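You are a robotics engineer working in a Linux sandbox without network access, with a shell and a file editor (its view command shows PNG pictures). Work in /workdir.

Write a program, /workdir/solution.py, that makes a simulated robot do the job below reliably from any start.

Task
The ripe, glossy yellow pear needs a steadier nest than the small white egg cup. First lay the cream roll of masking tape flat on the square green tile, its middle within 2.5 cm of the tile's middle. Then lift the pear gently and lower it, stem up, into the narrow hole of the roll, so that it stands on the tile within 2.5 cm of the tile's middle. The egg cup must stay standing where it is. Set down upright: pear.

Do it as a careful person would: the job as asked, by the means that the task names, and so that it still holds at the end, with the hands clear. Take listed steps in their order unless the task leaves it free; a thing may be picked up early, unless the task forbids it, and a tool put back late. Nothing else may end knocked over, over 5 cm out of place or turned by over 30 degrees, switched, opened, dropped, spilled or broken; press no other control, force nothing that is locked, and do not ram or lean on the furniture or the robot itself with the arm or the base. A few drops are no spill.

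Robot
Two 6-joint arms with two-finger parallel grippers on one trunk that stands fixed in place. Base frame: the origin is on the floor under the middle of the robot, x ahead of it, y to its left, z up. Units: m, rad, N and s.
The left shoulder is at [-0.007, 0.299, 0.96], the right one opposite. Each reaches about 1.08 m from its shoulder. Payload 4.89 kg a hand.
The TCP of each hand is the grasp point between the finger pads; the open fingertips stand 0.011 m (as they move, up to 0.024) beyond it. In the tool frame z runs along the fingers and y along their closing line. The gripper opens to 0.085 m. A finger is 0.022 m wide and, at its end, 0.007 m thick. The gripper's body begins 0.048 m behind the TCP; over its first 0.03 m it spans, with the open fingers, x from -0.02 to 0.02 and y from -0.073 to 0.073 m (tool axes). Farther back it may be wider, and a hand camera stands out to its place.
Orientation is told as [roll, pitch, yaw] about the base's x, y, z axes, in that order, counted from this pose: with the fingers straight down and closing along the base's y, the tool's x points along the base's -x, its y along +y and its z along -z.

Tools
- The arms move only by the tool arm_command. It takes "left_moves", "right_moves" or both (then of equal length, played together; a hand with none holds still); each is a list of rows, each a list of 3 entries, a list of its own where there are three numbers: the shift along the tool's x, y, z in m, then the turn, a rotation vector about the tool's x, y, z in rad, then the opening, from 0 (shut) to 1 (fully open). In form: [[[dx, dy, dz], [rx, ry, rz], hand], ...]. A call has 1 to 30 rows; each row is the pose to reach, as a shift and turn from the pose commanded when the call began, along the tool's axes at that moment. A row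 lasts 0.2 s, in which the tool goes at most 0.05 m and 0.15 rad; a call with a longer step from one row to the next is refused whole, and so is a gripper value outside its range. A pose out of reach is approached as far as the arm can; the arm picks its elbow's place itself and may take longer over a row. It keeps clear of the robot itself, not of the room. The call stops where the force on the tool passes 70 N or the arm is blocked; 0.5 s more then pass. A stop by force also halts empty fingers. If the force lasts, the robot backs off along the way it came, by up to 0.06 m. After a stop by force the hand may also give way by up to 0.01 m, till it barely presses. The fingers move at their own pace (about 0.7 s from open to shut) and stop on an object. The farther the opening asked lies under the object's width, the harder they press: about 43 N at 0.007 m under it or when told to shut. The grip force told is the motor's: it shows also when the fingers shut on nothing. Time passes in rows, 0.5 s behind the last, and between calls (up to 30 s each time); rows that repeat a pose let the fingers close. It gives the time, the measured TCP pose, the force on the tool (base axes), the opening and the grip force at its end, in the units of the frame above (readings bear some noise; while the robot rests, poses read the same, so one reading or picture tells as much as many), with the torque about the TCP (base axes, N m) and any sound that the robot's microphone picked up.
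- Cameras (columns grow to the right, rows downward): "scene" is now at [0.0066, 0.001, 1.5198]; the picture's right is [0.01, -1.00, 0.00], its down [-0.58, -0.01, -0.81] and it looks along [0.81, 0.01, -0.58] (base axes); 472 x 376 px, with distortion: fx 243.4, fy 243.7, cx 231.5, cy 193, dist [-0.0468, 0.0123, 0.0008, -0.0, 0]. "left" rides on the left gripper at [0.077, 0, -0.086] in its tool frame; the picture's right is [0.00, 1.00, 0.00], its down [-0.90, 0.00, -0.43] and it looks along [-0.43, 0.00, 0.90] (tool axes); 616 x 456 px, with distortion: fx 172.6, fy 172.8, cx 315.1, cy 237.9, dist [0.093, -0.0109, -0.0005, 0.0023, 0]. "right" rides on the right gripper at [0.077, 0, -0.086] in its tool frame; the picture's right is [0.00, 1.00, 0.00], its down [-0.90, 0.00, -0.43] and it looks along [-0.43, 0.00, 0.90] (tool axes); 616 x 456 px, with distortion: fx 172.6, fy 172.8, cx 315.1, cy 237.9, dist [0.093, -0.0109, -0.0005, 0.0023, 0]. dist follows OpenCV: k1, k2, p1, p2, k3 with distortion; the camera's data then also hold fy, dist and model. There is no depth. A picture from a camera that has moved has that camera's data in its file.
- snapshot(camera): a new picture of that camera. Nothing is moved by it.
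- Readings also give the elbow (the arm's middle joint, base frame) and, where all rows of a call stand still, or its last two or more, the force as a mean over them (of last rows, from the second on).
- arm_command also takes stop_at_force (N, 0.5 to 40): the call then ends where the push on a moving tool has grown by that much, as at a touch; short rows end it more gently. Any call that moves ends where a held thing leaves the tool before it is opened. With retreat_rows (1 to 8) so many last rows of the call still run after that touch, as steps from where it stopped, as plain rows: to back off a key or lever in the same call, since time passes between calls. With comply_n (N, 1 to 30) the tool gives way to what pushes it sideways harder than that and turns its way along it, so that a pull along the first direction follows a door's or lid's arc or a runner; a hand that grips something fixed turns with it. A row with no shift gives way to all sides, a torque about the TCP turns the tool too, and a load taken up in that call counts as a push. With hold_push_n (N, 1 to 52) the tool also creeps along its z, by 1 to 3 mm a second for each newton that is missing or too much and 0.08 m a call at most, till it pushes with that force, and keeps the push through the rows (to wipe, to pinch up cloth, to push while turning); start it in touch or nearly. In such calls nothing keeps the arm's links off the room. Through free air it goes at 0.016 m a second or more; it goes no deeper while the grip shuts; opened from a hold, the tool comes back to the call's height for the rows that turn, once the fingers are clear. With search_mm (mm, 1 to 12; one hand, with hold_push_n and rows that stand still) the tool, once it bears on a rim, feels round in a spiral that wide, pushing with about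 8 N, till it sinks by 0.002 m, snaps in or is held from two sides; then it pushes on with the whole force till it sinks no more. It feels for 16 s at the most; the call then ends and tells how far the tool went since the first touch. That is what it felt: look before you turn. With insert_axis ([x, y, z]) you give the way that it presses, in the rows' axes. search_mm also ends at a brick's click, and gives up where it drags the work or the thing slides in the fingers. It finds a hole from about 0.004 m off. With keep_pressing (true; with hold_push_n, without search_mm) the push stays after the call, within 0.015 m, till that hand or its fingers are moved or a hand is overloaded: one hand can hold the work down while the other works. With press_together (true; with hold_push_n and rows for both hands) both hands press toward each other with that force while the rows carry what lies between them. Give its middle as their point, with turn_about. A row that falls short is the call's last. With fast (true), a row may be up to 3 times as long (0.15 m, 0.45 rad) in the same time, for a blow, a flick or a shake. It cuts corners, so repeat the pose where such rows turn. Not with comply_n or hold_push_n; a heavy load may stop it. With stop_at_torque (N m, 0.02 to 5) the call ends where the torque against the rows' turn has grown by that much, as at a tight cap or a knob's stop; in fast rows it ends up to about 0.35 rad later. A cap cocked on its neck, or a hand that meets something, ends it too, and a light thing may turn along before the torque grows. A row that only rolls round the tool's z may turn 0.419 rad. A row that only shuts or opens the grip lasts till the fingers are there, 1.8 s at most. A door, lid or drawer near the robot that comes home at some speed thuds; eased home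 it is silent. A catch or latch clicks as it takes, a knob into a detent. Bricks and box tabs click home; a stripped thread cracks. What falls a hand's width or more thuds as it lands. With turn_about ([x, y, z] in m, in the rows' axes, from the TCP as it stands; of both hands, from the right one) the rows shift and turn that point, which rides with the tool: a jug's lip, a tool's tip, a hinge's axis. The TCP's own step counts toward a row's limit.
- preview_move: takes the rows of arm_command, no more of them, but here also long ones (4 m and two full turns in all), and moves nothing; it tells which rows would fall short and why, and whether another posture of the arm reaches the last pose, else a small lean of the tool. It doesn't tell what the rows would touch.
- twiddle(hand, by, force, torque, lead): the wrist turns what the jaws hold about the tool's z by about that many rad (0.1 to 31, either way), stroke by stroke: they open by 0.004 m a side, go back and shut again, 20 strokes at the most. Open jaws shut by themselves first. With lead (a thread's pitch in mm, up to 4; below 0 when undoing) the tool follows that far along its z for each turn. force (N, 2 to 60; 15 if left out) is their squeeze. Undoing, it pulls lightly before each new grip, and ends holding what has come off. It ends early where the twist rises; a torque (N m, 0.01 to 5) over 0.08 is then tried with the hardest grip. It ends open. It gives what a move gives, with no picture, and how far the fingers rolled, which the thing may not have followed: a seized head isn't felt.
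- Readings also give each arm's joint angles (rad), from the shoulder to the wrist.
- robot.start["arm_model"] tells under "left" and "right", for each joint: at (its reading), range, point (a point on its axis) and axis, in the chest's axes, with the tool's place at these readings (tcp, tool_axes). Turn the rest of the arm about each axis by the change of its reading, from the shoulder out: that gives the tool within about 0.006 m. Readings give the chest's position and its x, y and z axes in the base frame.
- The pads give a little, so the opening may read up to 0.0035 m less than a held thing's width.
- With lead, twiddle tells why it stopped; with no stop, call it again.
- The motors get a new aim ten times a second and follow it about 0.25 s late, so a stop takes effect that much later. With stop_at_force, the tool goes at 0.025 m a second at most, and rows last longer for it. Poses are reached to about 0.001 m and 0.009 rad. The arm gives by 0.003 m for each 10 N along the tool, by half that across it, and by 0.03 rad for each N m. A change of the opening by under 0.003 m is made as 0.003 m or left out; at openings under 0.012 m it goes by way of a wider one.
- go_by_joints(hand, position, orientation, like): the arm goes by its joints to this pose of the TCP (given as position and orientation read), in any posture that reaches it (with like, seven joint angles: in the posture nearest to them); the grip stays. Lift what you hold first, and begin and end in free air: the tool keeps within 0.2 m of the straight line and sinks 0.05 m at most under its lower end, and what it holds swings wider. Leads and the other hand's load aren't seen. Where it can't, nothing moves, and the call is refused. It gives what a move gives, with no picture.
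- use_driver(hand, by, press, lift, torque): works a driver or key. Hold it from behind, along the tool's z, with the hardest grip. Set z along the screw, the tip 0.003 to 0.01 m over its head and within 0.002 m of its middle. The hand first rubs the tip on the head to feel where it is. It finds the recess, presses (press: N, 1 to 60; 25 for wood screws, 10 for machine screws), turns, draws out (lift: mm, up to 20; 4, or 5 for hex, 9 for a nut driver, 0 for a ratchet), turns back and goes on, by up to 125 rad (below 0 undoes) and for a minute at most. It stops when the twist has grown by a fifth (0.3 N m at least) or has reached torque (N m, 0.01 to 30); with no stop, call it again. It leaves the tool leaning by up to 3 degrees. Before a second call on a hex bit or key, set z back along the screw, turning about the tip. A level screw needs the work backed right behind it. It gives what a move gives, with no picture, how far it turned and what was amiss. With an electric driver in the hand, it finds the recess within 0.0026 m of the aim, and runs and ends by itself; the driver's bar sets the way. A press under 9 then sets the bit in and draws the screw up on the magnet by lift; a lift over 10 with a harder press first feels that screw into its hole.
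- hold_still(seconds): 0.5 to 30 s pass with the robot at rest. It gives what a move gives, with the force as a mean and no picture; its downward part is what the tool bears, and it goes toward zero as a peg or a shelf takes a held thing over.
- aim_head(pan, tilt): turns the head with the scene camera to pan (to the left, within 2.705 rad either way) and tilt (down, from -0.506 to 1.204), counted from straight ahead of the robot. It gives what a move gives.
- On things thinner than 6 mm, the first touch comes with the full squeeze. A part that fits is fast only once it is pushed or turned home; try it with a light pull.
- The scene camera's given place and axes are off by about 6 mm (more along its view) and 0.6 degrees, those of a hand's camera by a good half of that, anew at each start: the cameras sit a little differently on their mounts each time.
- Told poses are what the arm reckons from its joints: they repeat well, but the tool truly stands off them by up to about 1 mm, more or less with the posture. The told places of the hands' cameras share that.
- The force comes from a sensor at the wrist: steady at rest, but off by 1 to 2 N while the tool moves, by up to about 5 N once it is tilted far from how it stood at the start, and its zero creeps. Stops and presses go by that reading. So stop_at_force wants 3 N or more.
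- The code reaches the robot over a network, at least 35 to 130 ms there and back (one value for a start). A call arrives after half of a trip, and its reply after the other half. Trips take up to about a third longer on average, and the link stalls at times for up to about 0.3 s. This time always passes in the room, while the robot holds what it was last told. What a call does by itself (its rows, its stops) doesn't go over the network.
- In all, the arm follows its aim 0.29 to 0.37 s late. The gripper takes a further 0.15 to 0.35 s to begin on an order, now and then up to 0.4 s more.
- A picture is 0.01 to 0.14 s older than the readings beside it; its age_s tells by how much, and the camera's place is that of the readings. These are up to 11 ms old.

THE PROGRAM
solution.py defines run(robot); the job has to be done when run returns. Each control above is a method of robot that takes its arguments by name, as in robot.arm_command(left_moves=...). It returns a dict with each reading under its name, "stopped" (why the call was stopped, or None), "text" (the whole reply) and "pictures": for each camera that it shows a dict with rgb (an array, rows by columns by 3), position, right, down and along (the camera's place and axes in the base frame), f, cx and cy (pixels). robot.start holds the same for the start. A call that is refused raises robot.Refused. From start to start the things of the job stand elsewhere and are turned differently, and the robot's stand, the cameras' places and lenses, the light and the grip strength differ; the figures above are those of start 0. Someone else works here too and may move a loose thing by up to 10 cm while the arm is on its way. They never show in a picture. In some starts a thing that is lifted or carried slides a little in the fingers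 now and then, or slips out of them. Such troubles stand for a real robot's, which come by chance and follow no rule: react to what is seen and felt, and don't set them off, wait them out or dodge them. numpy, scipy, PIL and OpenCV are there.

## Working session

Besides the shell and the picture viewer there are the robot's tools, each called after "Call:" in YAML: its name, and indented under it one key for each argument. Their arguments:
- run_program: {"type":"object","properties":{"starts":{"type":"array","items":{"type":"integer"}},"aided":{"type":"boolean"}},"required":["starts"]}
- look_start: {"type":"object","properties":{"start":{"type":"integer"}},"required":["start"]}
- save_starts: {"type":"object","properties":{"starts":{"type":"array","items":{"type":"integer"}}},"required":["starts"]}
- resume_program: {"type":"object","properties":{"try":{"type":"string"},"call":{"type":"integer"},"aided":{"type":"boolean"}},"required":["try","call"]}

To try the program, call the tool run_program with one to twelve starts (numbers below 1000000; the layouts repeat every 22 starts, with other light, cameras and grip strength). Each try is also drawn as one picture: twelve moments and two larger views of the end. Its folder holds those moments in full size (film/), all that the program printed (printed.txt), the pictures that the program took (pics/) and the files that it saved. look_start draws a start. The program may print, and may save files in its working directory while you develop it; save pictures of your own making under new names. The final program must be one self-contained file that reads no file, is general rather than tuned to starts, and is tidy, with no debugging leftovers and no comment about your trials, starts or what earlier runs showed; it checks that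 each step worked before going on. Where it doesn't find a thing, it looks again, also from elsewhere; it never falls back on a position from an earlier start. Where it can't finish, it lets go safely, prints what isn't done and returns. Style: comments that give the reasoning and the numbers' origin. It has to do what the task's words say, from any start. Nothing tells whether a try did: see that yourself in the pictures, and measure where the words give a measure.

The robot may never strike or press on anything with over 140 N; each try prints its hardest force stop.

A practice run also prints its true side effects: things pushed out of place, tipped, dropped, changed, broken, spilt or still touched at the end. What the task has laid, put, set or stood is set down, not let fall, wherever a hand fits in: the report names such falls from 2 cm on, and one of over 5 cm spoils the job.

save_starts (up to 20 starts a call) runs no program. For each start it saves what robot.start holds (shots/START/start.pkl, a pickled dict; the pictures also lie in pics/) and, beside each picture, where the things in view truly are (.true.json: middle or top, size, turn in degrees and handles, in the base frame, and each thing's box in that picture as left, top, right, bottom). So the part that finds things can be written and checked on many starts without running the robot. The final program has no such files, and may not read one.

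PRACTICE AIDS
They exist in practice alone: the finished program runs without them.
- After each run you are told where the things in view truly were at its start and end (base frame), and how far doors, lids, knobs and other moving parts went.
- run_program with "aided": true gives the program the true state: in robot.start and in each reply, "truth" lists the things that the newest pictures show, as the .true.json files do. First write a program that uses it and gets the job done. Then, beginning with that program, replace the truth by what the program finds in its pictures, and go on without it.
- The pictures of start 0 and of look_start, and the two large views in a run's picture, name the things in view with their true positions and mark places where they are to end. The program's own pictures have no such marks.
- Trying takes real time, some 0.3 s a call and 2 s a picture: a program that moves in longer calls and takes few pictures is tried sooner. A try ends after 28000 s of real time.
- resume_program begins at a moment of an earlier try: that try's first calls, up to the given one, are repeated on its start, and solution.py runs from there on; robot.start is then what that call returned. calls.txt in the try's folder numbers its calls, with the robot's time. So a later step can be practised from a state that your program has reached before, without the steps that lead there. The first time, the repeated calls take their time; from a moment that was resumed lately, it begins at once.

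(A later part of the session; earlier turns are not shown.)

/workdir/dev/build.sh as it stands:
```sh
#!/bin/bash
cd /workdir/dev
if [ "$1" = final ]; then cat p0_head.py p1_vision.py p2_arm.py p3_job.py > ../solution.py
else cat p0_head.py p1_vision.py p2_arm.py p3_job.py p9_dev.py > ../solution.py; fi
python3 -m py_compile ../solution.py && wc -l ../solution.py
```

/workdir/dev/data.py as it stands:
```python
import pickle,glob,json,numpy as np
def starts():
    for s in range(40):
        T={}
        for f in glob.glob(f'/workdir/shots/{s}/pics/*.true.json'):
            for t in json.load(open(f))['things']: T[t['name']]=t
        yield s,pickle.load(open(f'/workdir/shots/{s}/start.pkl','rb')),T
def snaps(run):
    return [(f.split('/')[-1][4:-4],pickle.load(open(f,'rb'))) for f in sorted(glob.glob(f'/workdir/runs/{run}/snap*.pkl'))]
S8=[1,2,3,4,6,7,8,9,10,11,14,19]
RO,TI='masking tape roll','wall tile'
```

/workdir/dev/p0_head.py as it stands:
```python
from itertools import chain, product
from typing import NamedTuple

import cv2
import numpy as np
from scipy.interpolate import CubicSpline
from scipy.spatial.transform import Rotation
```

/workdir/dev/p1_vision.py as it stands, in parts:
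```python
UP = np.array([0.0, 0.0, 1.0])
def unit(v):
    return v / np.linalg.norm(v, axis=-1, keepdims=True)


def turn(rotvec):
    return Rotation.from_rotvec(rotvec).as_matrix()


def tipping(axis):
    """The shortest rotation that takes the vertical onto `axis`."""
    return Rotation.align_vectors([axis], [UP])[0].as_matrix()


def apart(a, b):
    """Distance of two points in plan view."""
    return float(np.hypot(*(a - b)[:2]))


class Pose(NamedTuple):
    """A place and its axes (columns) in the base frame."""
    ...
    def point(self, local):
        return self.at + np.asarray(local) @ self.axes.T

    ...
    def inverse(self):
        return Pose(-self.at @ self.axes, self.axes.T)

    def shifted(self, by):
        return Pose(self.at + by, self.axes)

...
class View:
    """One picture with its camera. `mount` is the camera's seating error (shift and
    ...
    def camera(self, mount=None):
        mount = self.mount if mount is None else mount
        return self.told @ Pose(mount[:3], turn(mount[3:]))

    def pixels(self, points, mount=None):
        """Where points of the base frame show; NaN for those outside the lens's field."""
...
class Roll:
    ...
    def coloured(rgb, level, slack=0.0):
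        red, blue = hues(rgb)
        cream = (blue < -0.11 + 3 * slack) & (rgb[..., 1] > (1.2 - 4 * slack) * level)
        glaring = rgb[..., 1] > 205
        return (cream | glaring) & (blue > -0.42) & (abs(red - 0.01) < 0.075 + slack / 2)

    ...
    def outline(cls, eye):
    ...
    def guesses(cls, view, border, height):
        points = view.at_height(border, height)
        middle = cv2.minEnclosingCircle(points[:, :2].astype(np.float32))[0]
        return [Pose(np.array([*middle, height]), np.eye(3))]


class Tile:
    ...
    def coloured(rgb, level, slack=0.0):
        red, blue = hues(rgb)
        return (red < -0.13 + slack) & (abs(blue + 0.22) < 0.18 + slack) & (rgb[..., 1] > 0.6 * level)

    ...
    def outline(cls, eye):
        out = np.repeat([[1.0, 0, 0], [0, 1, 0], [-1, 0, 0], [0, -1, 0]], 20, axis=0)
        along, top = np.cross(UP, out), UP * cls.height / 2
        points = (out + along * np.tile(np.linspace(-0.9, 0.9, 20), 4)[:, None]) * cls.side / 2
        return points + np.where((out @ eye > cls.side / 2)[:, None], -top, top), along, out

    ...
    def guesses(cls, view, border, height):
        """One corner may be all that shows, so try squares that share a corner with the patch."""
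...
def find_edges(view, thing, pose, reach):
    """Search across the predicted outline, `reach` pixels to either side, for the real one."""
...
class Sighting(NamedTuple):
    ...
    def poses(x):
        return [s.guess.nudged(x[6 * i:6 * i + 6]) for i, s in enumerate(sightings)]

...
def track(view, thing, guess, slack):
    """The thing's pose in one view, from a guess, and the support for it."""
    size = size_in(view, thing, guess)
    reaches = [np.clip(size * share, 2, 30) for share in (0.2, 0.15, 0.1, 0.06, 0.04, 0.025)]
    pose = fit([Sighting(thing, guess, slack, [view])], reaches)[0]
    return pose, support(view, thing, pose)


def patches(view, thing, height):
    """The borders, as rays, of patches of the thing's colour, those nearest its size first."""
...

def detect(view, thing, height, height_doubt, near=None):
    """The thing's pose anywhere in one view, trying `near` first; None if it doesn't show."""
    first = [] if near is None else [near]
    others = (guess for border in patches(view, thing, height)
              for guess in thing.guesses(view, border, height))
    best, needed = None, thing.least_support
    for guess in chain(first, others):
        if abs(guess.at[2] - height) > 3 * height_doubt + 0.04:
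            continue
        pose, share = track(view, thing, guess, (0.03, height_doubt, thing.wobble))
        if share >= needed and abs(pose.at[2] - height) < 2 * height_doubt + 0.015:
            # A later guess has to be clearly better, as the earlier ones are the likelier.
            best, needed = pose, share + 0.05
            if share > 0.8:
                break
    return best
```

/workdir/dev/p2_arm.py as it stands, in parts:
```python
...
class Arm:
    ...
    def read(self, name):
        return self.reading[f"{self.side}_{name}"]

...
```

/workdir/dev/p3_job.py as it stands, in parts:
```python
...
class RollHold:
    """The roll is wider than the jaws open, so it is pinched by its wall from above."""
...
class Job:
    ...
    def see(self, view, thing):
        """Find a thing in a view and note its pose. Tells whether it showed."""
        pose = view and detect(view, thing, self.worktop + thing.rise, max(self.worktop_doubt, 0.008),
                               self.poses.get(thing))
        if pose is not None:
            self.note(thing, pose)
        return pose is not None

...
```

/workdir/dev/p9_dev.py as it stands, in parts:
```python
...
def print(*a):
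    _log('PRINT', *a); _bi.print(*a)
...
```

Call:
run_program:
  starts: [0,3,2]
  aided: true

```text
start 0: the program ran to its end; ended at 343 s after 149 calls; force stops 0; side effects: none; picture: runs/011_start0/film.png
truly, at the start (base frame, m): masking tape roll middle [0.696, 0.225, 0.947], turned 0.0 degrees; wall tile middle [0.698, -0.194, 0.924], turned 167.0 degrees; pear middle [0.816, -0.199, 1.028], turned -46.0 degrees; egg cup middle [0.82, -0.203, 0.951], turned -47.0 degrees
truly, at the end (base frame, m): masking tape roll middle [0.69, -0.198, 0.953], turned 60.0 degrees; wall tile middle [0.698, -0.192, 0.924], turned 167.0 degrees; pear middle [0.816, -0.199, 1.028], turned -46.0 degrees; egg cup middle [0.82, -0.203, 0.951], turned -47.0 degrees
truly, parts that move: tap spout turns from -45 (shut) to 50 (open) degrees: 0 at the start, 0 to 0 on the way, 0 at the end; tap lever turns from 0 (shut) to 28 (open) degrees: -0 at the start, -0 to -0 on the way, -0 at the end; upper sink drawer slides from 0 (shut) to 380 (open) mm: 0 at the start, 0 to 0 on the way, 0 at the end
Setback: no hand can bring the roll to the tile.
Setback: the tile is no longer where it was.
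Setback: the tile is no longer where it was.

start 3: the program ran to its end; ended at 272 s after 136 calls; force stops 0; side effects: none; picture: runs/011_start3/film.png
truly, at the start (base frame, m): masking tape roll middle [0.646, 0.325, 0.947], turned 0.0 degrees; wall tile middle [0.673, -0.03, 0.924], turned 54.0 degrees; pear middle [0.945, -0.27, 1.028], turned 58.0 degrees; egg cup middle [0.948, -0.266, 0.951], turned 57.0 degrees; steel scourer middle [0.734, 0.22, 0.942]
truly, at the end (base frame, m): masking tape roll middle [0.66, -0.037, 0.953], turned -30.0 degrees; wall tile middle [0.672, -0.033, 0.924], turned 54.0 degrees; pear middle [0.659, -0.04, 0.977], turned 79.0 degrees; egg cup middle [0.948, -0.266, 0.951], turned 57.0 degrees
truly, parts that move: tap spout turns from -45 (shut) to 50 (open) degrees: 0 at the start, 0 to 0 on the way, 0 at the end; tap lever turns from 0 (shut) to 28 (open) degrees: -0 at the start, -0 to -0 on the way, -0 at the end; upper sink drawer slides from 0 (shut) to 380 (open) mm: 0 at the start, 0 to 0 on the way, 0 at the end
Setback: no hand can bring the roll to the tile.

start 2: the program ran to its end; ended at 131 s after 73 calls; force stops 0; side effects: none; picture: runs/011_start2/film.png
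truly, at the start (base frame, m): masking tape roll middle [0.596, 0.275, 0.947], turned 0.0 degrees; wall tile middle [0.808, -0.102, 0.924], turned 22.0 degrees; pear middle [0.699, -0.354, 1.028], turned 54.0 degrees; egg cup middle [0.702, -0.35, 0.951], turned 53.0 degrees; steel scourer middle [0.684, 0.17, 0.942]
truly, at the end (base frame, m): masking tape roll middle [0.807, -0.106, 0.953], turned 21.0 degrees; wall tile middle [0.808, -0.102, 0.924], turned 22.0 degrees; pear middle [0.807, -0.107, 0.977], turned 73.0 degrees; egg cup middle [0.702, -0.35, 0.951], turned 53.0 degrees
truly, parts that move: tap spout turns from -45 (shut) to 50 (open) degrees: 0 at the start, 0 to 0 on the way, 0 at the end; tap lever turns from 0 (shut) to 28 (open) degrees: -0 at the start, -0 to -0 on the way, -0 at the end; upper sink drawer slides from 0 (shut) to 380 (open) mm: 0 at the start, 0 to 0 on the way, 0 at the end
Done
```

```bash
cd /workdir; sed -n '38,100p' runs/011_start0/log.txt | grep -v 'move<' | cut -c1-170 | head -42; echo ------; grep -n -B14 -A3 'Setback: no hand' runs/011_start3/log.txt | cut -c1-170; echo -----; sed -n '/nest_pear/,$p' runs/011_start2/log.txt | cut -c1-170
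```

```text
22 t46 L feel<set_down<deliver<lay_roll n29 [0.674, -0.162, 0.969] [0.01, 0.03, 0.6] F [-0.8, 0.0, -0.8] w 0.0144 43.0 stopped in row 26 (left hand): the force on the too
23 t47 L grip<set_down<deliver<lay_roll n1 [0.674, -0.162, 0.969] [0.02, 0.04, 0.6] F [-0.5, 0.0, -1.0] w 0.0396 0.1 
27 snap07 right look<look_at<confirmed<find
      truth masking tape roll [0.697, -0.197, 0.953] 0
      detect Roll ([0.695, -0.197, 0.953], 1.0) err [-1.5, -0.4, -0.5] tilt 1:0
29 snap08 right look<look_at<measure_nest<check
31 snap09 right look<look_at<measure_nest<check
33 snap10 right look<look_at<measure_nest<check
35 snap11 right look<look_at<measure_nest<check
37 snap12 right look<look_at<measure_nest<check
      detect Tile ([0.333, 0.776, 0.928], 0.23) err [-364.7, 969.9, 4.2] tilt 0:0
      fit Roll [0.698, -0.197, 0.954] [1.0, 0.99, 0.96, 0.99, 0.92, 0.98] err [0.8, 0.1, 1.1] tilt 0:0
      fit Tile [0.308, 0.762, 0.911] [0.0, 0.0, 0.0, 0.0, 0.0, 0.0] err [-390.4, 955.9, -13.0] tilt 0:0
40 snap13 left look<look_at<confirmed<find
      detect Tile None 
42 snap14 left look<look_at<confirmed<find
      detect Tile None 
44 snap15 left look<look_at<confirmed<find
      detect Tile None 
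46 aim_head {'pan': 0, 'tilt': 0.62}
47 snap16 scene wide_views<find<lay_roll
      detect Tile None 
48 aim_head {'pan': -0.5, 'tilt': 0.62}
49 snap17 scene wide_views<find<lay_roll
      detect Tile None 
50 aim_head {'pan': 0.5, 'tilt': 0.62}
51 snap18 scene wide_views<find<lay_roll
      detect Tile None 
53 snap19 left look<wide_views<find<lay_roll
      detect Tile ([0.695, -0.191, 0.93], 0.42) err [-3.3, 3.2, 6.1] tilt 0:0
55 snap20 left look<look_at<confirmed<find
      detect Tile ([0.696, -0.191, 0.927], 0.5) err [-2.2, 3.1, 3.0] tilt 0:0
      detect Pear ([0.808, -0.195, 1.03], 0.65) err [-8.2, 4.4, 2.2] tilt 21:7
57 snap21 left look<look_at<confirmed<find
      detect Roll ([0.696, -0.197, 0.955], 1.0) err [-0.9, 0.2, 1.8] tilt 1:0
58 t112 L grip<take<lay_roll n1 [0.678, -0.183, 1.13] [-0.0, -0.41, -0.62] F [-1.8, -0.3, -0.5] w 0.0448 0.2 
60 snap22 left look<take<lay_roll
      detect Roll ([0.697, -0.196, 0.954], 0.9) err [0.2, 1.2, 1.5] tilt 1:0
62 t120 L feel<take<lay_roll n17 [0.698, -0.152, 0.97] [0.0, -0.09, -0.0] F [-0.6, -0.1, -0.8] w 0.0448 0.0 
63 t121 L grip<squeeze<take<lay_roll n1 [0.698, -0.152, 0.97] [0.0, -0.09, -0.0] F [-0.9, 0.0, 0.2] w 0.0144 43.0 
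66 snap23 left look<deliver<lay_roll
      truth masking tape roll [0.699, -0.195, 1.017] 0
------
186-128 t256 R move<go<look_at<confirmed n7 [0.711, -0.014, 1.124] [-0.0, 0.0, 0.38] F [-0.5, -0.8, -0.2] w 0.0785 0.1 
187-129 snap38 right look<look_at<confirmed<find
188-      truth masking tape roll [0.66, -0.037, 0.953] 0
189-      truth pear [0.659, -0.04, 0.977] 0
190-      detect Roll ([0.66, -0.037, 0.953], 1.0) err [0.4, 0.2, 0.4] tilt 2:0
191-130 t260 R move<go<look_at<measure_nest n15 [0.595, -0.015, 1.084] [0.0, -0.8, -0.32] F [-0.4, -2.4, 2.0] w 0.0785 0.1 
192-131 snap39 right look<look_at<measure_nest<check
193-132 t264 R move<go<look_at<measure_nest n10 [0.576, -0.071, 1.105] [-0.0, -0.8, 0.38] F [-1.3, -0.9, 0.7] w 0.0785 0.1 
194-133 snap40 right look<look_at<measure_nest<check
195-134 t266 R move<go<look_at<measure_nest n10 [0.627, -0.098, 1.084] [-0.0, -0.8, 1.09] F [-1.1, 0.6, -1.1] w 0.0785 0.1 
196-135 snap41 right look<look_at<measure_nest<check
197-      detect Tile ([0.48, 0.392, 0.928], 0.3) err [-192.2, 424.8, 4.4] tilt 0:0
198-      fit Roll [0.661, -0.037, 0.953] [1.0, 0.83, 0.83, 0.8] err [0.9, -0.1, -0.2] tilt 0:0
199-      fit Tile [0.48, 0.393, 0.929] [0.0, 0.0, 0.0, 0.3] err [-192.3, 425.5, 4.6] tilt 0:0
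200:PRINT Setback: no hand can bring the roll to the tile.
201-136 t272 R move<park n18 [0.401, -0.481, 1.222] [0.0, 0.0, 0.0] F [0.1, -0.2, -0.1] w 0.0785 0.1 
202-cpu 6.8 mounts [[0.0, 0.0, 0.0, 0.0, 0.0, 0.0], [0.6, -0.1, -10.6, -4.3, 4.0, 1.1]]
-----
37 t69 R grip<nest_pear n1 [0.81, -0.083, 1.091] [0.0, -0.2, 1.44] F [0.1, -0.2, -0.8] w 0.0851 0.0 
38 t74 R move<go<look_at<confirmed n23 [0.616, -0.352, 1.177] [0.0, -0.79, -0.12] F [0.1, -0.2, -1.2] w 0.0851 0.1 
39 snap13 right look<look_at<confirmed<find
      detect Pear ([0.695, -0.355, 1.033], 0.98) err [-3.9, -1.5, 5.0] tilt 12:7
40 t77 R move<go<look_at<nest_pear n9 [0.646, -0.313, 1.143] [-0.0, -0.9, -0.7] F [-1.4, -1.2, -0.8] w 0.0851 0.0 
41 snap14 right look<look_at<nest_pear
42 t81 R move<go<look_at<nest_pear n17 [0.637, -0.386, 1.143] [0.0, -0.9, 0.48] F [0.1, 0.4, -3.4] w 0.0851 0.1 
43 snap15 right look<look_at<nest_pear
      fit Pear [0.699, -0.356, 1.03] [0.96, 0.69, 0.97] err [0.1, -1.6, 2.4] tilt 11:7
44 t82 R grip<take<nest_pear n1 [0.637, -0.386, 1.143] [0.0, -0.9, 0.48] F [0.2, 0.4, -3.3] w 0.0851 0.1 
45 t85 R move<go<take<nest_pear n9 [0.645, -0.362, 1.09] [0.25, -0.73, -0.26] F [-0.3, -0.4, -1.5] w 0.0847 0.0 
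46 snap16 right look<take<nest_pear
      detect Pear ([0.695, -0.355, 1.03], 0.96) err [-4.0, -1.3, 2.4] tilt 14:7
      fit Pear [0.699, -0.355, 1.03] [1.0, 0.76, 0.97, 0.91] err [0.3, -1.4, 1.9] tilt 11:7
47 t86 R move<take<nest_pear n1 [0.645, -0.362, 1.089] [0.25, -0.73, -0.26] F [-0.3, -0.1, -1.8] w 0.0847 0.1 
48 t90 R feel<take<nest_pear n19 [0.696, -0.356, 1.035] [0.25, -0.72, -0.26] F [0.2, 0.4, -1.6] w 0.0847 0.0 
49 t92 R grip<squeeze<take<nest_pear n1 [0.696, -0.356, 1.035] [0.25, -0.72, -0.26] F [-0.1, 0.0, -1.3] w 0.0739 0.0 
50 t93 R grip<squeeze<take<nest_pear n1 [0.696, -0.356, 1.035] [0.25, -0.72, -0.26] F [-0.3, 0.4, -1.3] w 0.0669 0.1 
51 t94 R grip<squeeze<take<nest_pear n1 [0.696, -0.356, 1.035] [0.25, -0.72, -0.26] F [-0.3, -0.1, -1.7] w 0.064 0.1 
52 t96 R grip<squeeze<take<nest_pear n1 [0.696, -0.356, 1.035] [0.25, -0.72, -0.26] F [-0.2, -0.1, -1.0] w 0.0625 3.9 
53 t98 R grip<squeeze<take<nest_pear n1 [0.695, -0.357, 1.035] [0.25, -0.72, -0.26] F [0.0, -0.1, -1.0] w 0.0607 12.1 
54 t99 R grip<squeeze<take<nest_pear n1 [0.696, -0.356, 1.035] [0.25, -0.72, -0.26] F [-0.9, -0.4, -1.3] w 0.0601 18.5 
55 t100 R move<take<nest_pear n4 [0.696, -0.356, 1.039] [0.25, -0.72, -0.26] F [-0.2, 0.4, -3.8] w 0.0596 17.5 
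56 t102 R move<take<nest_pear n4 [0.696, -0.356, 1.06] [0.25, -0.72, -0.26] F [-0.5, -0.5, -4.3] w 0.0592 17.0 
57 snap17 right look<deliver<nest_pear
      truth pear [0.7, -0.352, 1.052] 6
      fit Pear [0.705, -0.353, 1.053] [0.7] err [4.7, -1.0, 1.4] tilt 11:6
58 t105 R move<go<deliver<nest_pear n14 [0.8, -0.107, 1.043] [0.02, -0.68, 0.18] F [-0.6, -1.0, -3.7] w 0.0592 16.9 
59 snap18 right look<deliver<nest_pear
      truth pear [0.802, -0.103, 1.034] 5
      fit Pear [0.805, -0.103, 1.035] [0.75] err [3.3, -0.1, 1.3] tilt 1:5
      detect Roll ([0.807, -0.102, 0.955], 0.73) err [-0.1, 0.5, 1.6] tilt 1:0
60 t106 R move<set_down<deliver<nest_pear n1 [0.802, -0.107, 1.043] [0.02, -0.68, 0.18] F [-0.7, -0.3, -3.4] w 0.0592 17.3 
61 t109 R feel<set_down<deliver<nest_pear n9 [0.802, -0.107, 1.008] [0.02, -0.68, 0.18] F [-0.3, 0.2, -3.6] w 0.0592 16.8 
62 t111 R feel<set_down<deliver<nest_pear n29 [0.802, -0.107, 1.0] [0.02, -0.68, 0.18] F [0.1, 0.2, -1.3] w 0.0592 16.8 stopped in row 9 (right hand): the force on the to
63 t113 R grip<set_down<deliver<nest_pear n1 [0.802, -0.107, 1.0] [0.02, -0.68, 0.18] F [-0.6, 0.1, -1.2] w 0.0781 0.1 
64 t115 R move<set_down<deliver<nest_pear n8 [0.756, -0.117, 1.059] [0.02, -0.68, 0.18] F [0.5, 0.4, -2.4] w 0.0781 0.1 
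65 t117 R move<go<look_at<confirmed n7 [0.817, -0.099, 1.129] [0.0, -0.2, 0.24] F [0.0, 0.2, -0.6] w 0.0781 0.1 
66 snap19 right look<look_at<confirmed<find
      truth masking tape roll [0.807, -0.106, 0.953] 0
      truth pear [0.807, -0.107, 0.977] 4
      detect Roll ([0.807, -0.106, 0.955], 0.98) err [0.2, 0.2, 1.5] tilt 1:0
67 t121 R move<go<look_at<measure_nest n13 [0.746, -0.074, 1.085] [-0.01, -0.8, -0.46] F [-0.5, -1.6, -0.5] w 0.0781 0.0 
68 snap20 right look<look_at<measure_nest<check
69 t124 R move<go<look_at<measure_nest n10 [0.719, -0.126, 1.106] [-0.01, -0.79, 0.24] F [-0.1, -0.1, -2.8] w 0.0781 0.0 
70 snap21 right look<look_at<measure_nest<check
71 t126 R move<go<look_at<measure_nest n10 [0.766, -0.16, 1.085] [-0.0, -0.8, 0.93] F [0.0, 1.1, -3.1] w 0.0781 0.0 
72 snap22 right look<look_at<measure_nest<check
      detect Tile ([0.809, -0.102, 0.925], 0.28) err [0.6, -0.4, 0.6] tilt 1:0
      fit Roll [0.807, -0.106, 0.954] [0.99, 0.83, 0.84, 0.79] err [0.4, 0.2, 1.2] tilt 0:0
      fit Tile [0.808, -0.102, 0.925] [0.22, 0.38, 0.25, 0.28] err [0.2, 0.0, 0.8] tilt 1:0
      fit Neck [0.808, -0.108, 0.978] [0.84, 0.68, 0.68] err [1.5, -1.1, 1.2] tilt 9:4
PRINT Done
73 t131 R move<park n17 [0.4, -0.479, 1.223] [-0.0, 0.0, 0.0] F [0.2, 0.4, 0.4] w 0.0781 0.2 
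cpu 2.9 mounts [[0.0, 0.0, 0.0, 0.0, 0.0, 0.0], [-1.6, -2.4, -0.7, -7.6, -0.1, 0.1]]
```

```bash
cd /workdir/dev; cat > V.py <<'E'
for _f in ('p0_head.py','p1_vision.py','p2_arm.py'): exec(compile(open('/workdir/dev/'+_f).read(),_f,'exec'))
from data import *
np.set_printoptions(precision=1,suppress=True,linewidth=200)
NAMES={Roll:RO,Tile:TI,Pear:'pear'}
def truth(T,th):
    t=T[NAMES[th]]; y=np.radians(t['yaw']); R=turn(UP*y)
    if th is Pear or (th is Roll and t['tilt']<=2): R=R@turn([0,-np.radians(t['tilt']),0])
    p=Pose(np.array(t['centre']),R)
    return p@Pose(np.array([-.0003,-.0011,0]),tipping(unit(np.array([-.072,-.054,1])))) if th is Pear else p
def draw(view,items,scale=1):
    im=np.clip(view.rgb[...,::-1],0,255).astype(np.uint8).copy(); im=cv2.resize(im,None,fx=scale,fy=scale,interpolation=cv2.INTER_CUBIC)
    for th,pose in items:
        if pose is None: continue
        loc=th.outline(pose.inverse().point(view.camera().at))[0]
        for p in view.pixels(pose.point(loc)):
            if np.isfinite(p).all(): cv2.circle(im,tuple(np.round((p+.5)*scale-.5).astype(int).tolist()),0 if scale<2 else 1,(0,0,255),-1)
        for p in find_edges(view,th,pose,3).found: cv2.circle(im,tuple(np.round((p+.5)*scale-.5).astype(int).tolist()),0 if scale<2 else 1,(255,0,0),-1)
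    return im
def snap(run,n):
    d=pickle.load(open(glob.glob(f'/workdir/runs/{run}/snap{n:02d}*.pkl')[0],'rb'))
    return View(d['pic'],np.zeros(6) if d.get('mount') is None else d['mount']),d['T']
E
python3 - <<'E'
from V import *
ims=[]
for run,n in (('011_start0',12),('011_start0',11),('011_start3',41),('011_start0',16)):
    v,T=snap(run,n); p=detect(v,Tile,0.925,0.008,truth(T,Tile)); print(None if p is None else p.at*1000, track(v,Tile,truth(T,Tile),(.03,.008,.02))[1])
    im=draw(v,[(Tile,p)]); m=Tile.coloured(v.rgb,v.level); im[m]=(im[m]*0.5+(0,127,0)).astype(np.uint8); ims.append(cv2.resize(im,(616,456)))
cv2.imwrite('a.jpg',np.vstack([np.hstack(ims[:2]),np.hstack(ims[2:])]))
E
```

```text
[332.6 778.6 927.4] 0.125
[ 698.5 -194.1  922.3] 0.35
[480.  389.  929.1] 0.2
[ 700.  -198.7  925.4] 0.2
```

View /workdir/dev/a.jpg

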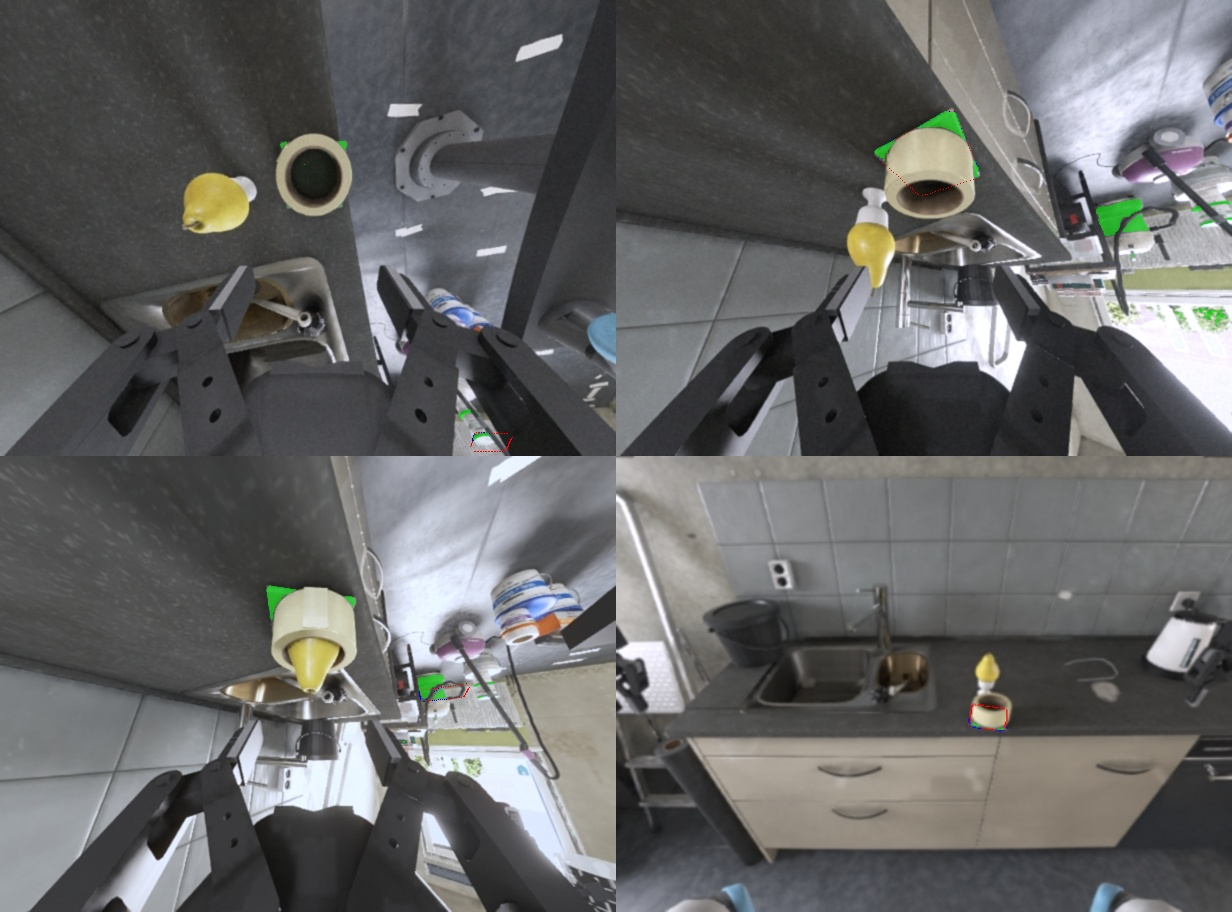

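```bash
cd /workdir/dev; python3 - <<'E'
s=open('p1_vision.py').read()
a=s.index('def detect(')
s=s[:a]+'''def detect(view, thing, height, height_doubt, near=None):
    """The thing's pose in one view, or None. With `near` it is sought within 16 cm of that pose
    (a loose thing may be moved by 10 cm), and may be largely hidden; else it must show well."""
    def plausible(pose, margin):
        return (abs(pose.at[2] - height) < 2 * height_doubt + margin
                and (near is None or apart(pose.at, near.at) < 0.145 + margin))

    others = (guess for border in patches(view, thing, height)
              for guess in thing.guesses(view, border, height))
    best, needed = None, 0.6 if near is None else thing.least_support
    for guess in chain([] if near is None else [near], others):
        if plausible(guess, 0.05):
            pose, share = track(view, thing, guess, (0.03, height_doubt, thing.wobble))
            if share >= needed and plausible(pose, 0.015):
                # A later guess has to be clearly better, as the earlier ones are the likelier.
                best, needed = pose, share + 0.05
                if share > 0.8:
                    break
    return best
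'''
open('p1_vision.py','w').write(s)
s=open('p3_job.py').read()
s=s.replace('''        pose = view and detect(view, thing, self.worktop + thing.rise, max(self.worktop_doubt, 0.008),
                               self.poses.get(thing))
''','''        if view is None:
            return False
        level = (self.worktop + thing.rise, max(self.worktop_doubt, 0.008))
        pose = detect(view, thing, *level, self.poses.get(thing))
        if pose is None and thing is Tile and Tile not in self.poses and Roll in self.poses:
            pose = detect(view, Tile, *level, self.poses[Roll].shifted(UP * -RollHold.seat))
''')
open('p3_job.py','w').write(s)
E
cat > summ.py <<'E'
import sys,glob,re,numpy as np
for d in sorted(glob.glob(f'/workdir/runs/{sys.argv[1]}_start*'),key=lambda x:int(x.split('start')[-1])):
    L=open(d+'/log.txt').read().split('\n'); o=[]
    for i,l in enumerate(L):
        if 'PRINT' in l and 'Done' not in l: o.append('!'+l[6:60])
        if 'Traceback' in l: o.append('!!CRASH')
        if 'left the tool' in l: o.append('!left:'+l.split()[0])
        if 'fit Pear' in l and i+1<len(L) and 'move<take' in L[i+1]: o.append('pear'+l[l.index('err')+3:].replace(', ',','))
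        if 'squeeze<take<nest' in l and 'squeeze' not in L[i+1]: o.append('grip'+l[l.index(' w ')+2:].rstrip())
        if 'grip<set_down' in l:
            p=L[i-1]; m=re.findall(r'\[([^\]]*)\]',p); o.append(('roll' if 'lay_roll' in l else 'pear')+'down z'+m[0].split(',')[2]+' lean'+m[1].split(',')[1]+' w'+p[p.index(' w ')+2:].split(' stopped')[0])
        if 'fit Neck' in l: o.append('neck'+l[l.index('] [')+1:].replace(', ',','))
    print(d.split('start')[-1],'|'.join(o))
E
./build.sh
```

```text
1009 ../solution.py
```

Call:
run_program:
  starts: [0,1,3,4,5,6,7,8,9,10,11,12]
  aided: true

```text
start 0: the program ran to its end; ended at 105 s after 55 calls; force stops 0; side effects: none; picture: runs/012_start0/film.png
truly, at the start (base frame, m): masking tape roll middle [0.696, 0.225, 0.947], turned 0.0 degrees; wall tile middle [0.698, -0.194, 0.924], turned 167.0 degrees; pear middle [0.816, -0.199, 1.028], turned -46.0 degrees; egg cup middle [0.82, -0.203, 0.951], turned -47.0 degrees
truly, at the end (base frame, m): masking tape roll middle [0.696, -0.198, 0.953], turned 39.0 degrees; wall tile middle [0.698, -0.194, 0.924], turned 167.0 degrees; pear middle [0.814, -0.198, 1.027], turned -47.0 degrees; egg cup middle [0.82, -0.203, 0.951], turned -47.0 degrees; steel scourer middle [0.784, 0.12, 0.942]; dish brush middle [0.923, 0.065, 0.894], turned -9.0 degrees
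truly, parts that move: tap spout turns from -45 (shut) to 50 (open) degrees: 0 at the start, 0 to 0 on the way, 0 at the end; tap lever turns from 0 (shut) to 28 (open) degrees: -0 at the start, -0 to -0 on the way, -0 at the end; upper sink drawer slides from 0 (shut) to 380 (open) mm: 0 at the start, 0 to 0 on the way, 0 at the end
Setback: the right arm fell short (stopped in row 2 (right hand): the held thing left the tool; the commanded pose is now the measured one).
r
    self.go(arm, self.placing(origin).shifted(UP * hold.lift))
    ~~~~~~~^^^^^^^^^^^^^^^^^^^^^^^^^^^^^^^^^^^^^^^^^^^^^^^^^^^
  File "solution.py", line 673, in go
    arm.move(*self.route(arm, end), pace=0.03 if self.holding else 0.045)
    ~~~~~~~~^^^^^^^^^^^^^^^^^^^^^^^^^^^^^^^^^^^^^^^^^^^^^^^^^^^^^^^^^^^^^
  File "solution.py", line 525, in move
    raise Setback(f"the {self.side} arm fell short ({self.reading['stopped'] or 'no reach'})")
<run_path>.Setback: the right arm fell short (stopped in row 2 (right hand): the held thing left the tool; the commanded pose is now the measured one)

start 1: the program ran to its end; ended at 239 s after 139 calls; force stops 0; side effects: none; picture: runs/012_start1/film.png
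truly, at the start (base frame, m): masking tape roll middle [0.646, 0.225, 0.947], turned 0.0 degrees; wall tile middle [0.812, -0.168, 0.924], turned 111.0 degrees; pear middle [1.028, -0.194, 1.028], turned 11.0 degrees; egg cup middle [1.033, -0.193, 0.951], turned 11.0 degrees
truly, at the end (base frame, m): masking tape roll middle [0.808, -0.169, 0.953], turned 16.0 degrees; wall tile middle [0.812, -0.168, 0.924], turned 111.0 degrees; pear middle [0.809, -0.169, 0.979], turned 15.0 degrees; egg cup middle [1.033, -0.192, 0.951], turned 11.0 degrees
truly, parts that move: tap spout turns from -45 (shut) to 50 (open) degrees: 0 at the start, 0 to 0 on the way, 0 at the end; upper sink drawer slides from 0 (shut) to 380 (open) mm: 0 at the start, 0 to 0 on the way, 0 at the end; tap lever turns from 0 (shut) to 28 (open) degrees: -0 at the start, -0 to -0 on the way, -0 at the end
Setback: the views of the pear don't agree.
Setback: the views of the pear don't agree.
Setback: the views of the pear don't agree.

start 3: the program ran to its end; ended at 210 s after 111 calls; force stops 0; side effects: none; picture: runs/012_start3/film.png
truly, at the start (base frame, m): masking tape roll middle [0.646, 0.325, 0.947], turned 0.0 degrees; wall tile middle [0.673, -0.03, 0.924], turned 54.0 degrees; pear middle [0.945, -0.27, 1.028], turned 58.0 degrees; egg cup middle [0.948, -0.266, 0.951], turned 57.0 degrees; steel scourer middle [0.734, 0.22, 0.942]
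truly, at the end (base frame, m): masking tape roll middle [0.661, -0.037, 0.953], turned -37.0 degrees; wall tile middle [0.673, -0.03, 0.924], turned 54.0 degrees; pear middle [0.659, -0.039, 0.977], turned 67.0 degrees; egg cup middle [0.948, -0.266, 0.951], turned 57.0 degrees
truly, parts that move: tap spout turns from -45 (shut) to 50 (open) degrees: 0 at the start, 0 to 0 on the way, 0 at the end; tap lever turns from 0 (shut) to 28 (open) degrees: -0 at the start, -0 to -0 on the way, -0 at the end; upper sink drawer slides from 0 (shut) to 380 (open) mm: 0 at the start, 0 to 0 on the way, 0 at the end
Setback: the views of the pear don't agree.
Setback: the views of the pear don't agree.
Setback: the views of the pear don't agree.

start 4: the program ran to its end; ended at 134 s after 72 calls; force stops 0; side effects: none; picture: runs/012_start4/film.png
truly, at the start (base frame, m): masking tape roll middle [0.646, 0.225, 0.947], turned 0.0 degrees; wall tile middle [0.724, -0.168, 0.924], turned 162.0 degrees; pear middle [0.78, -0.481, 1.028], turned 110.0 degrees; egg cup middle [0.778, -0.476, 0.951], turned 110.0 degrees
truly, at the end (base frame, m): masking tape roll middle [0.723, -0.175, 0.953], turned 20.0 degrees; wall tile middle [0.724, -0.168, 0.924], turned 162.0 degrees; pear middle [0.723, -0.172, 0.977], turned 139.0 degrees; egg cup middle [0.778, -0.476, 0.951], turned 110.0 degrees
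truly, parts that move: tap spout turns from -45 (shut) to 50 (open) degrees: 0 at the start, 0 to 0 on the way, 0 at the end; upper sink drawer slides from 0 (shut) to 380 (open) mm: 0 at the start, 0 to 0 on the way, 0 at the end; tap lever turns from 0 (shut) to 28 (open) degrees: -0 at the start, -0 to -0 on the way, -0 at the end
Done

start 5: the program ran to its end; ended at 118 s after 63 calls; force stops 0; side effects: pear was dropped, not set down; pear was let fall 10 cm into its place; picture: runs/012_start5/film.png
truly, at the start (base frame, m): masking tape roll middle [0.646, 0.225, 0.947], turned 0.0 degrees; wall tile middle [0.68, -0.139, 0.924], turned 124.0 degrees; pear middle [0.829, -0.318, 1.028], turned 77.0 degrees; egg cup middle [0.83, -0.313, 0.951], turned 76.0 degrees; steel scourer middle [0.734, 0.12, 0.942]
truly, at the end (base frame, m): masking tape roll middle [0.679, -0.14, 0.953], turned -18.0 degrees; wall tile middle [0.68, -0.139, 0.924], turned 124.0 degrees; pear middle [0.685, -0.306, 0.946], turned 145.0 degrees; egg cup middle [0.831, -0.312, 0.951], turned 77.0 degrees; safety glasses middle [0.9, -0.601, 0.937], turned 0.0 degrees; dish brush middle [0.873, 0.065, 0.894], turned -9.0 degrees
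truly, parts that move: tap spout turns from -45 (shut) to 50 (open) degrees: 0 at the start, 0 to 0 on the way, 0 at the end; tap lever turns from 0 (shut) to 28 (open) degrees: -0 at the start, -0 to -0 on the way, -0 at the end; upper sink drawer slides from 0 (shut) to 380 (open) mm: 0 at the start, 0 to 0 on the way, 0 at the end
Setback: the right arm fell short (stopped in row 7 (right hand): the held thing left the tool; the commanded pose is now the measured one).
nd): the held thing left the tool; the commanded pose is now the measured one)

During handling of the above exception, another exception occurred:

Traceback (most recent call last):
  File "solution.py", line 1007, in run
    try: job.do()
         ~~~~~~^^
  File "solution.py", line 937, in do
    self.recover()
    ~~~~~~~~~~~~^^
  File "solution.py", line 915, in recover
    self.set_down(origin)
    ~~~~~~~~~~~~~^^^^^^^^
  File "solution.py", line 861, in set_down
    raise Setback(f"the {hold.thing.name} found nothing to stand on")
<run_path>.Setback: the pear found nothing to stand on

start 6: the program ran to its end; ended at 137 s after 73 calls; force stops 0; side effects: none; picture: runs/012_start6/film.png
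truly, at the start (base frame, m): masking tape roll middle [0.646, 0.325, 0.947], turned 0.0 degrees; wall tile middle [0.722, -0.092, 0.924], turned -130.0 degrees; pear middle [0.924, -0.357, 1.028], turned 52.0 degrees; egg cup middle [0.927, -0.353, 0.951], turned 51.0 degrees
truly, at the end (base frame, m): masking tape roll middle [0.717, -0.096, 0.953], turned -14.0 degrees; wall tile middle [0.722, -0.092, 0.924], turned -130.0 degrees; pear middle [0.717, -0.096, 0.977], turned 78.0 degrees; egg cup middle [0.927, -0.353, 0.951], turned 51.0 degrees
truly, parts that move: tap spout turns from -45 (shut) to 50 (open) degrees: 0 at the start, 0 to 0 on the way, 0 at the end; tap lever turns from 0 (shut) to 28 (open) degrees: -0 at the start, -0 to -0 on the way, -0 at the end; upper sink drawer slides from 0 (shut) to 380 (open) mm: 0 at the start, 0 to 0 on the way, 0 at the end; kettle lid turns from 0 (shut) to 82 (open) degrees: -0 at the start, -0 to -0 on the way, -0 at the end
Done

start 7: the program ran to its end; ended at 139 s after 74 calls; force stops 0; side effects: none; picture: runs/012_start7/film.png
truly, at the start (base frame, m): masking tape roll middle [0.646, 0.325, 0.947], turned 0.0 degrees; wall tile middle [0.694, -0.019, 0.924], turned 169.0 degrees; pear middle [0.95, -0.299, 1.028], turned 129.0 degrees; egg cup middle [0.946, -0.295, 0.951], turned 129.0 degrees; steel scourer middle [0.734, 0.22, 0.942]
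truly, at the end (base frame, m): masking tape roll middle [0.69, -0.016, 0.953], turned -24.0 degrees; wall tile middle [0.694, -0.019, 0.924], turned 169.0 degrees; pear middle [0.692, -0.019, 0.977], turned 152.0 degrees; egg cup middle [0.947, -0.294, 0.951], turned 129.0 degrees
truly, parts that move: tap spout turns from -45 (shut) to 50 (open) degrees: 0 at the start, 0 to 0 on the way, 0 at the end; tap lever turns from 0 (shut) to 28 (open) degrees: -0 at the start, -0 to -0 on the way, -0 at the end; upper sink drawer slides from 0 (shut) to 380 (open) mm: 0 at the start, 0 to 0 on the way, 0 at the end
Done

start 8: the program ran to its end; ended at 138 s after 74 calls; force stops 0; side effects: none; picture: runs/012_start8/film.png
truly, at the start (base frame, m): masking tape roll middle [0.646, 0.325, 0.947], turned 0.0 degrees; wall tile middle [0.782, -0.008, 0.926], turned -32.0 degrees; pear middle [0.766, -0.225, 1.028], turned -178.0 degrees; egg cup middle [0.761, -0.225, 0.951], turned -178.0 degrees; steel scourer middle [0.734, 0.22, 0.942]
truly, at the end (base frame, m): masking tape roll middle [0.779, -0.007, 0.955], turned -13.0 degrees; wall tile middle [0.782, -0.008, 0.926], turned -32.0 degrees; pear middle [0.778, -0.008, 0.979], turned -163.0 degrees; egg cup middle [0.761, -0.224, 0.951], turned -178.0 degrees
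truly, parts that move: tap spout turns from -45 (shut) to 50 (open) degrees: 0 at the start, 0 to 0 on the way, 0 at the end; tap lever turns from 0 (shut) to 28 (open) degrees: -0 at the start, -0 to -0 on the way, -0 at the end; upper sink drawer slides from 0 (shut) to 380 (open) mm: 0 at the start, 0 to 0 on the way, 0 at the end
Done

start 9: the program ran to its end; ended at 201 s after 114 calls; force stops 0; side effects: none; picture: runs/012_start9/film.png
truly, at the start (base frame, m): masking tape roll middle [0.646, 0.275, 0.947], turned 0.0 degrees; wall tile middle [0.721, -0.146, 0.924], turned -117.0 degrees; pear middle [0.673, -0.577, 1.028], turned 136.0 degrees; egg cup middle [0.669, -0.573, 0.951], turned 135.0 degrees
truly, at the end (base frame, m): masking tape roll middle [0.718, -0.146, 0.953], turned 6.0 degrees; wall tile middle [0.721, -0.146, 0.924], turned -117.0 degrees; pear middle [0.716, -0.145, 0.977], turned 178.0 degrees; egg cup middle [0.67, -0.572, 0.951], turned 135.0 degrees
truly, parts that move: tap spout turns from -45 (shut) to 50 (open) degrees: 0 at the start, 0 to 0 on the way, 0 at the end; tap lever turns from 0 (shut) to 28 (open) degrees: -0 at the start, -0 to -0 on the way, -0 at the end; upper sink drawer slides from 0 (shut) to 380 (open) mm: 0 at the start, 0 to 0 on the way, 0 at the end; kettle lid turns from 0 (shut) to 82 (open) degrees: -0 at the start, -0 to -0 on the way, -0 at the end; kettle switch turns from 0 (shut) to 14 (open) degrees: 0 at the start, 0 to 0 on the way, 0 at the end
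Setback: the views of the pear don't agree.
Setback: the views of the pear don't agree.
Setback: the views of the pear don't agree.

start 10: the program ran to its end; ended at 136 s after 74 calls; force stops 0; side effects: none; picture: runs/012_start10/film.png
truly, at the start (base frame, m): masking tape roll middle [0.596, 0.325, 0.947], turned 0.0 degrees; wall tile middle [0.653, -0.171, 0.924], turned -175.0 degrees; pear middle [0.946, -0.071, 1.028], turned -150.0 degrees; egg cup middle [0.942, -0.073, 0.951], turned -151.0 degrees; steel scourer middle [0.684, 0.22, 0.942]
truly, at the end (base frame, m): masking tape roll middle [0.651, -0.172, 0.953], turned -12.0 degrees; wall tile middle [0.653, -0.171, 0.924], turned -175.0 degrees; pear middle [0.649, -0.17, 0.977], turned -153.0 degrees; egg cup middle [0.942, -0.074, 0.951], turned -151.0 degrees
truly, parts that move: tap spout turns from -45 (shut) to 50 (open) degrees: 0 at the start, 0 to 0 on the way, 0 at the end; tap lever turns from 0 (shut) to 28 (open) degrees: -0 at the start, -0 to -0 on the way, -0 at the end; upper sink drawer slides from 0 (shut) to 380 (open) mm: 0 at the start, 0 to 0 on the way, 0 at the end
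Done

start 11: the program ran to its end; ended at 155 s after 86 calls; force stops 0; side effects: none; picture: runs/012_start11/film.png
truly, at the start (base frame, m): masking tape roll middle [0.696, 0.275, 0.947], turned 0.0 degrees; wall tile middle [0.821, -0.098, 0.924], turned -10.0 degrees; pear middle [0.902, -0.203, 1.028], turned 178.0 degrees; egg cup middle [0.897, -0.203, 0.951], turned 178.0 degrees
truly, at the end (base frame, m): masking tape roll middle [0.818, -0.098, 0.953], turned -4.0 degrees; wall tile middle [0.821, -0.098, 0.924], turned -10.0 degrees; pear middle [0.906, -0.201, 1.026], turned 177.0 degrees; egg cup middle [0.897, -0.201, 0.951], turned 178.0 degrees; dish brush middle [0.923, 0.115, 0.894], turned -9.0 degrees; steel scourer middle [0.784, 0.17, 0.942]; safety glasses middle [0.95, -0.551, 0.937], turned 0.0 degrees
truly, parts that move: tap spout turns from -45 (shut) to 50 (open) degrees: 0 at the start, 0 to 0 on the way, 0 at the end; tap lever turns from 0 (shut) to 28 (open) degrees: -0 at the start, -0 to -0 on the way, -0 at the end; upper sink drawer slides from 0 (shut) to 380 (open) mm: 0 at the start, 0 to 0 on the way, 0 at the end
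Setback: the right arm fell short (stopped in row 1 (right hand): the held thing left the tool; the commanded pose is now the measured one).
Setback: the right arm fell short (stopped in row 2 (right hand): the held thing left the tool; the commanded pose is now the measured one).
r
    self.go(arm, self.placing(origin).shifted(UP * hold.lift))
    ~~~~~~~^^^^^^^^^^^^^^^^^^^^^^^^^^^^^^^^^^^^^^^^^^^^^^^^^^^
  File "solution.py", line 673, in go
    arm.move(*self.route(arm, end), pace=0.03 if self.holding else 0.045)
    ~~~~~~~~^^^^^^^^^^^^^^^^^^^^^^^^^^^^^^^^^^^^^^^^^^^^^^^^^^^^^^^^^^^^^
  File "solution.py", line 525, in move
    raise Setback(f"the {self.side} arm fell short ({self.reading['stopped'] or 'no reach'})")
<run_path>.Setback: the right arm fell short (stopped in row 2 (right hand): the held thing left the tool; the commanded pose is now the measured one)

start 12: the program ran to its end; ended at 219 s after 126 calls; force stops 0; side effects: none; picture: runs/012_start12/film.png
truly, at the start (base frame, m): masking tape roll middle [0.646, 0.325, 0.947], turned 0.0 degrees; wall tile middle [0.688, -0.181, 0.924], turned -45.0 degrees; pear middle [0.75, -0.376, 1.028], turned 39.0 degrees; egg cup middle [0.754, -0.372, 0.951], turned 39.0 degrees
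truly, at the end (base frame, m): masking tape roll middle [0.682, -0.184, 0.953], turned 28.0 degrees; wall tile middle [0.688, -0.181, 0.924], turned -44.0 degrees; pear middle [0.679, -0.185, 0.977], turned 57.0 degrees; egg cup middle [0.754, -0.372, 0.951], turned 39.0 degrees
truly, parts that move: tap spout turns from -45 (shut) to 50 (open) degrees: 0 at the start, 0 to 0 on the way, 0 at the end; tap lever turns from 0 (shut) to 28 (open) degrees: -0 at the start, -0 to -0 on the way, -0 at the end; upper sink drawer slides from 0 (shut) to 380 (open) mm: 0 at the start, 0 to 0 on the way, 0 at the end
Setback: the views of the pear don't agree.
Setback: the views of the pear don't agree.
Setback: the views of the pear don't agree.
```

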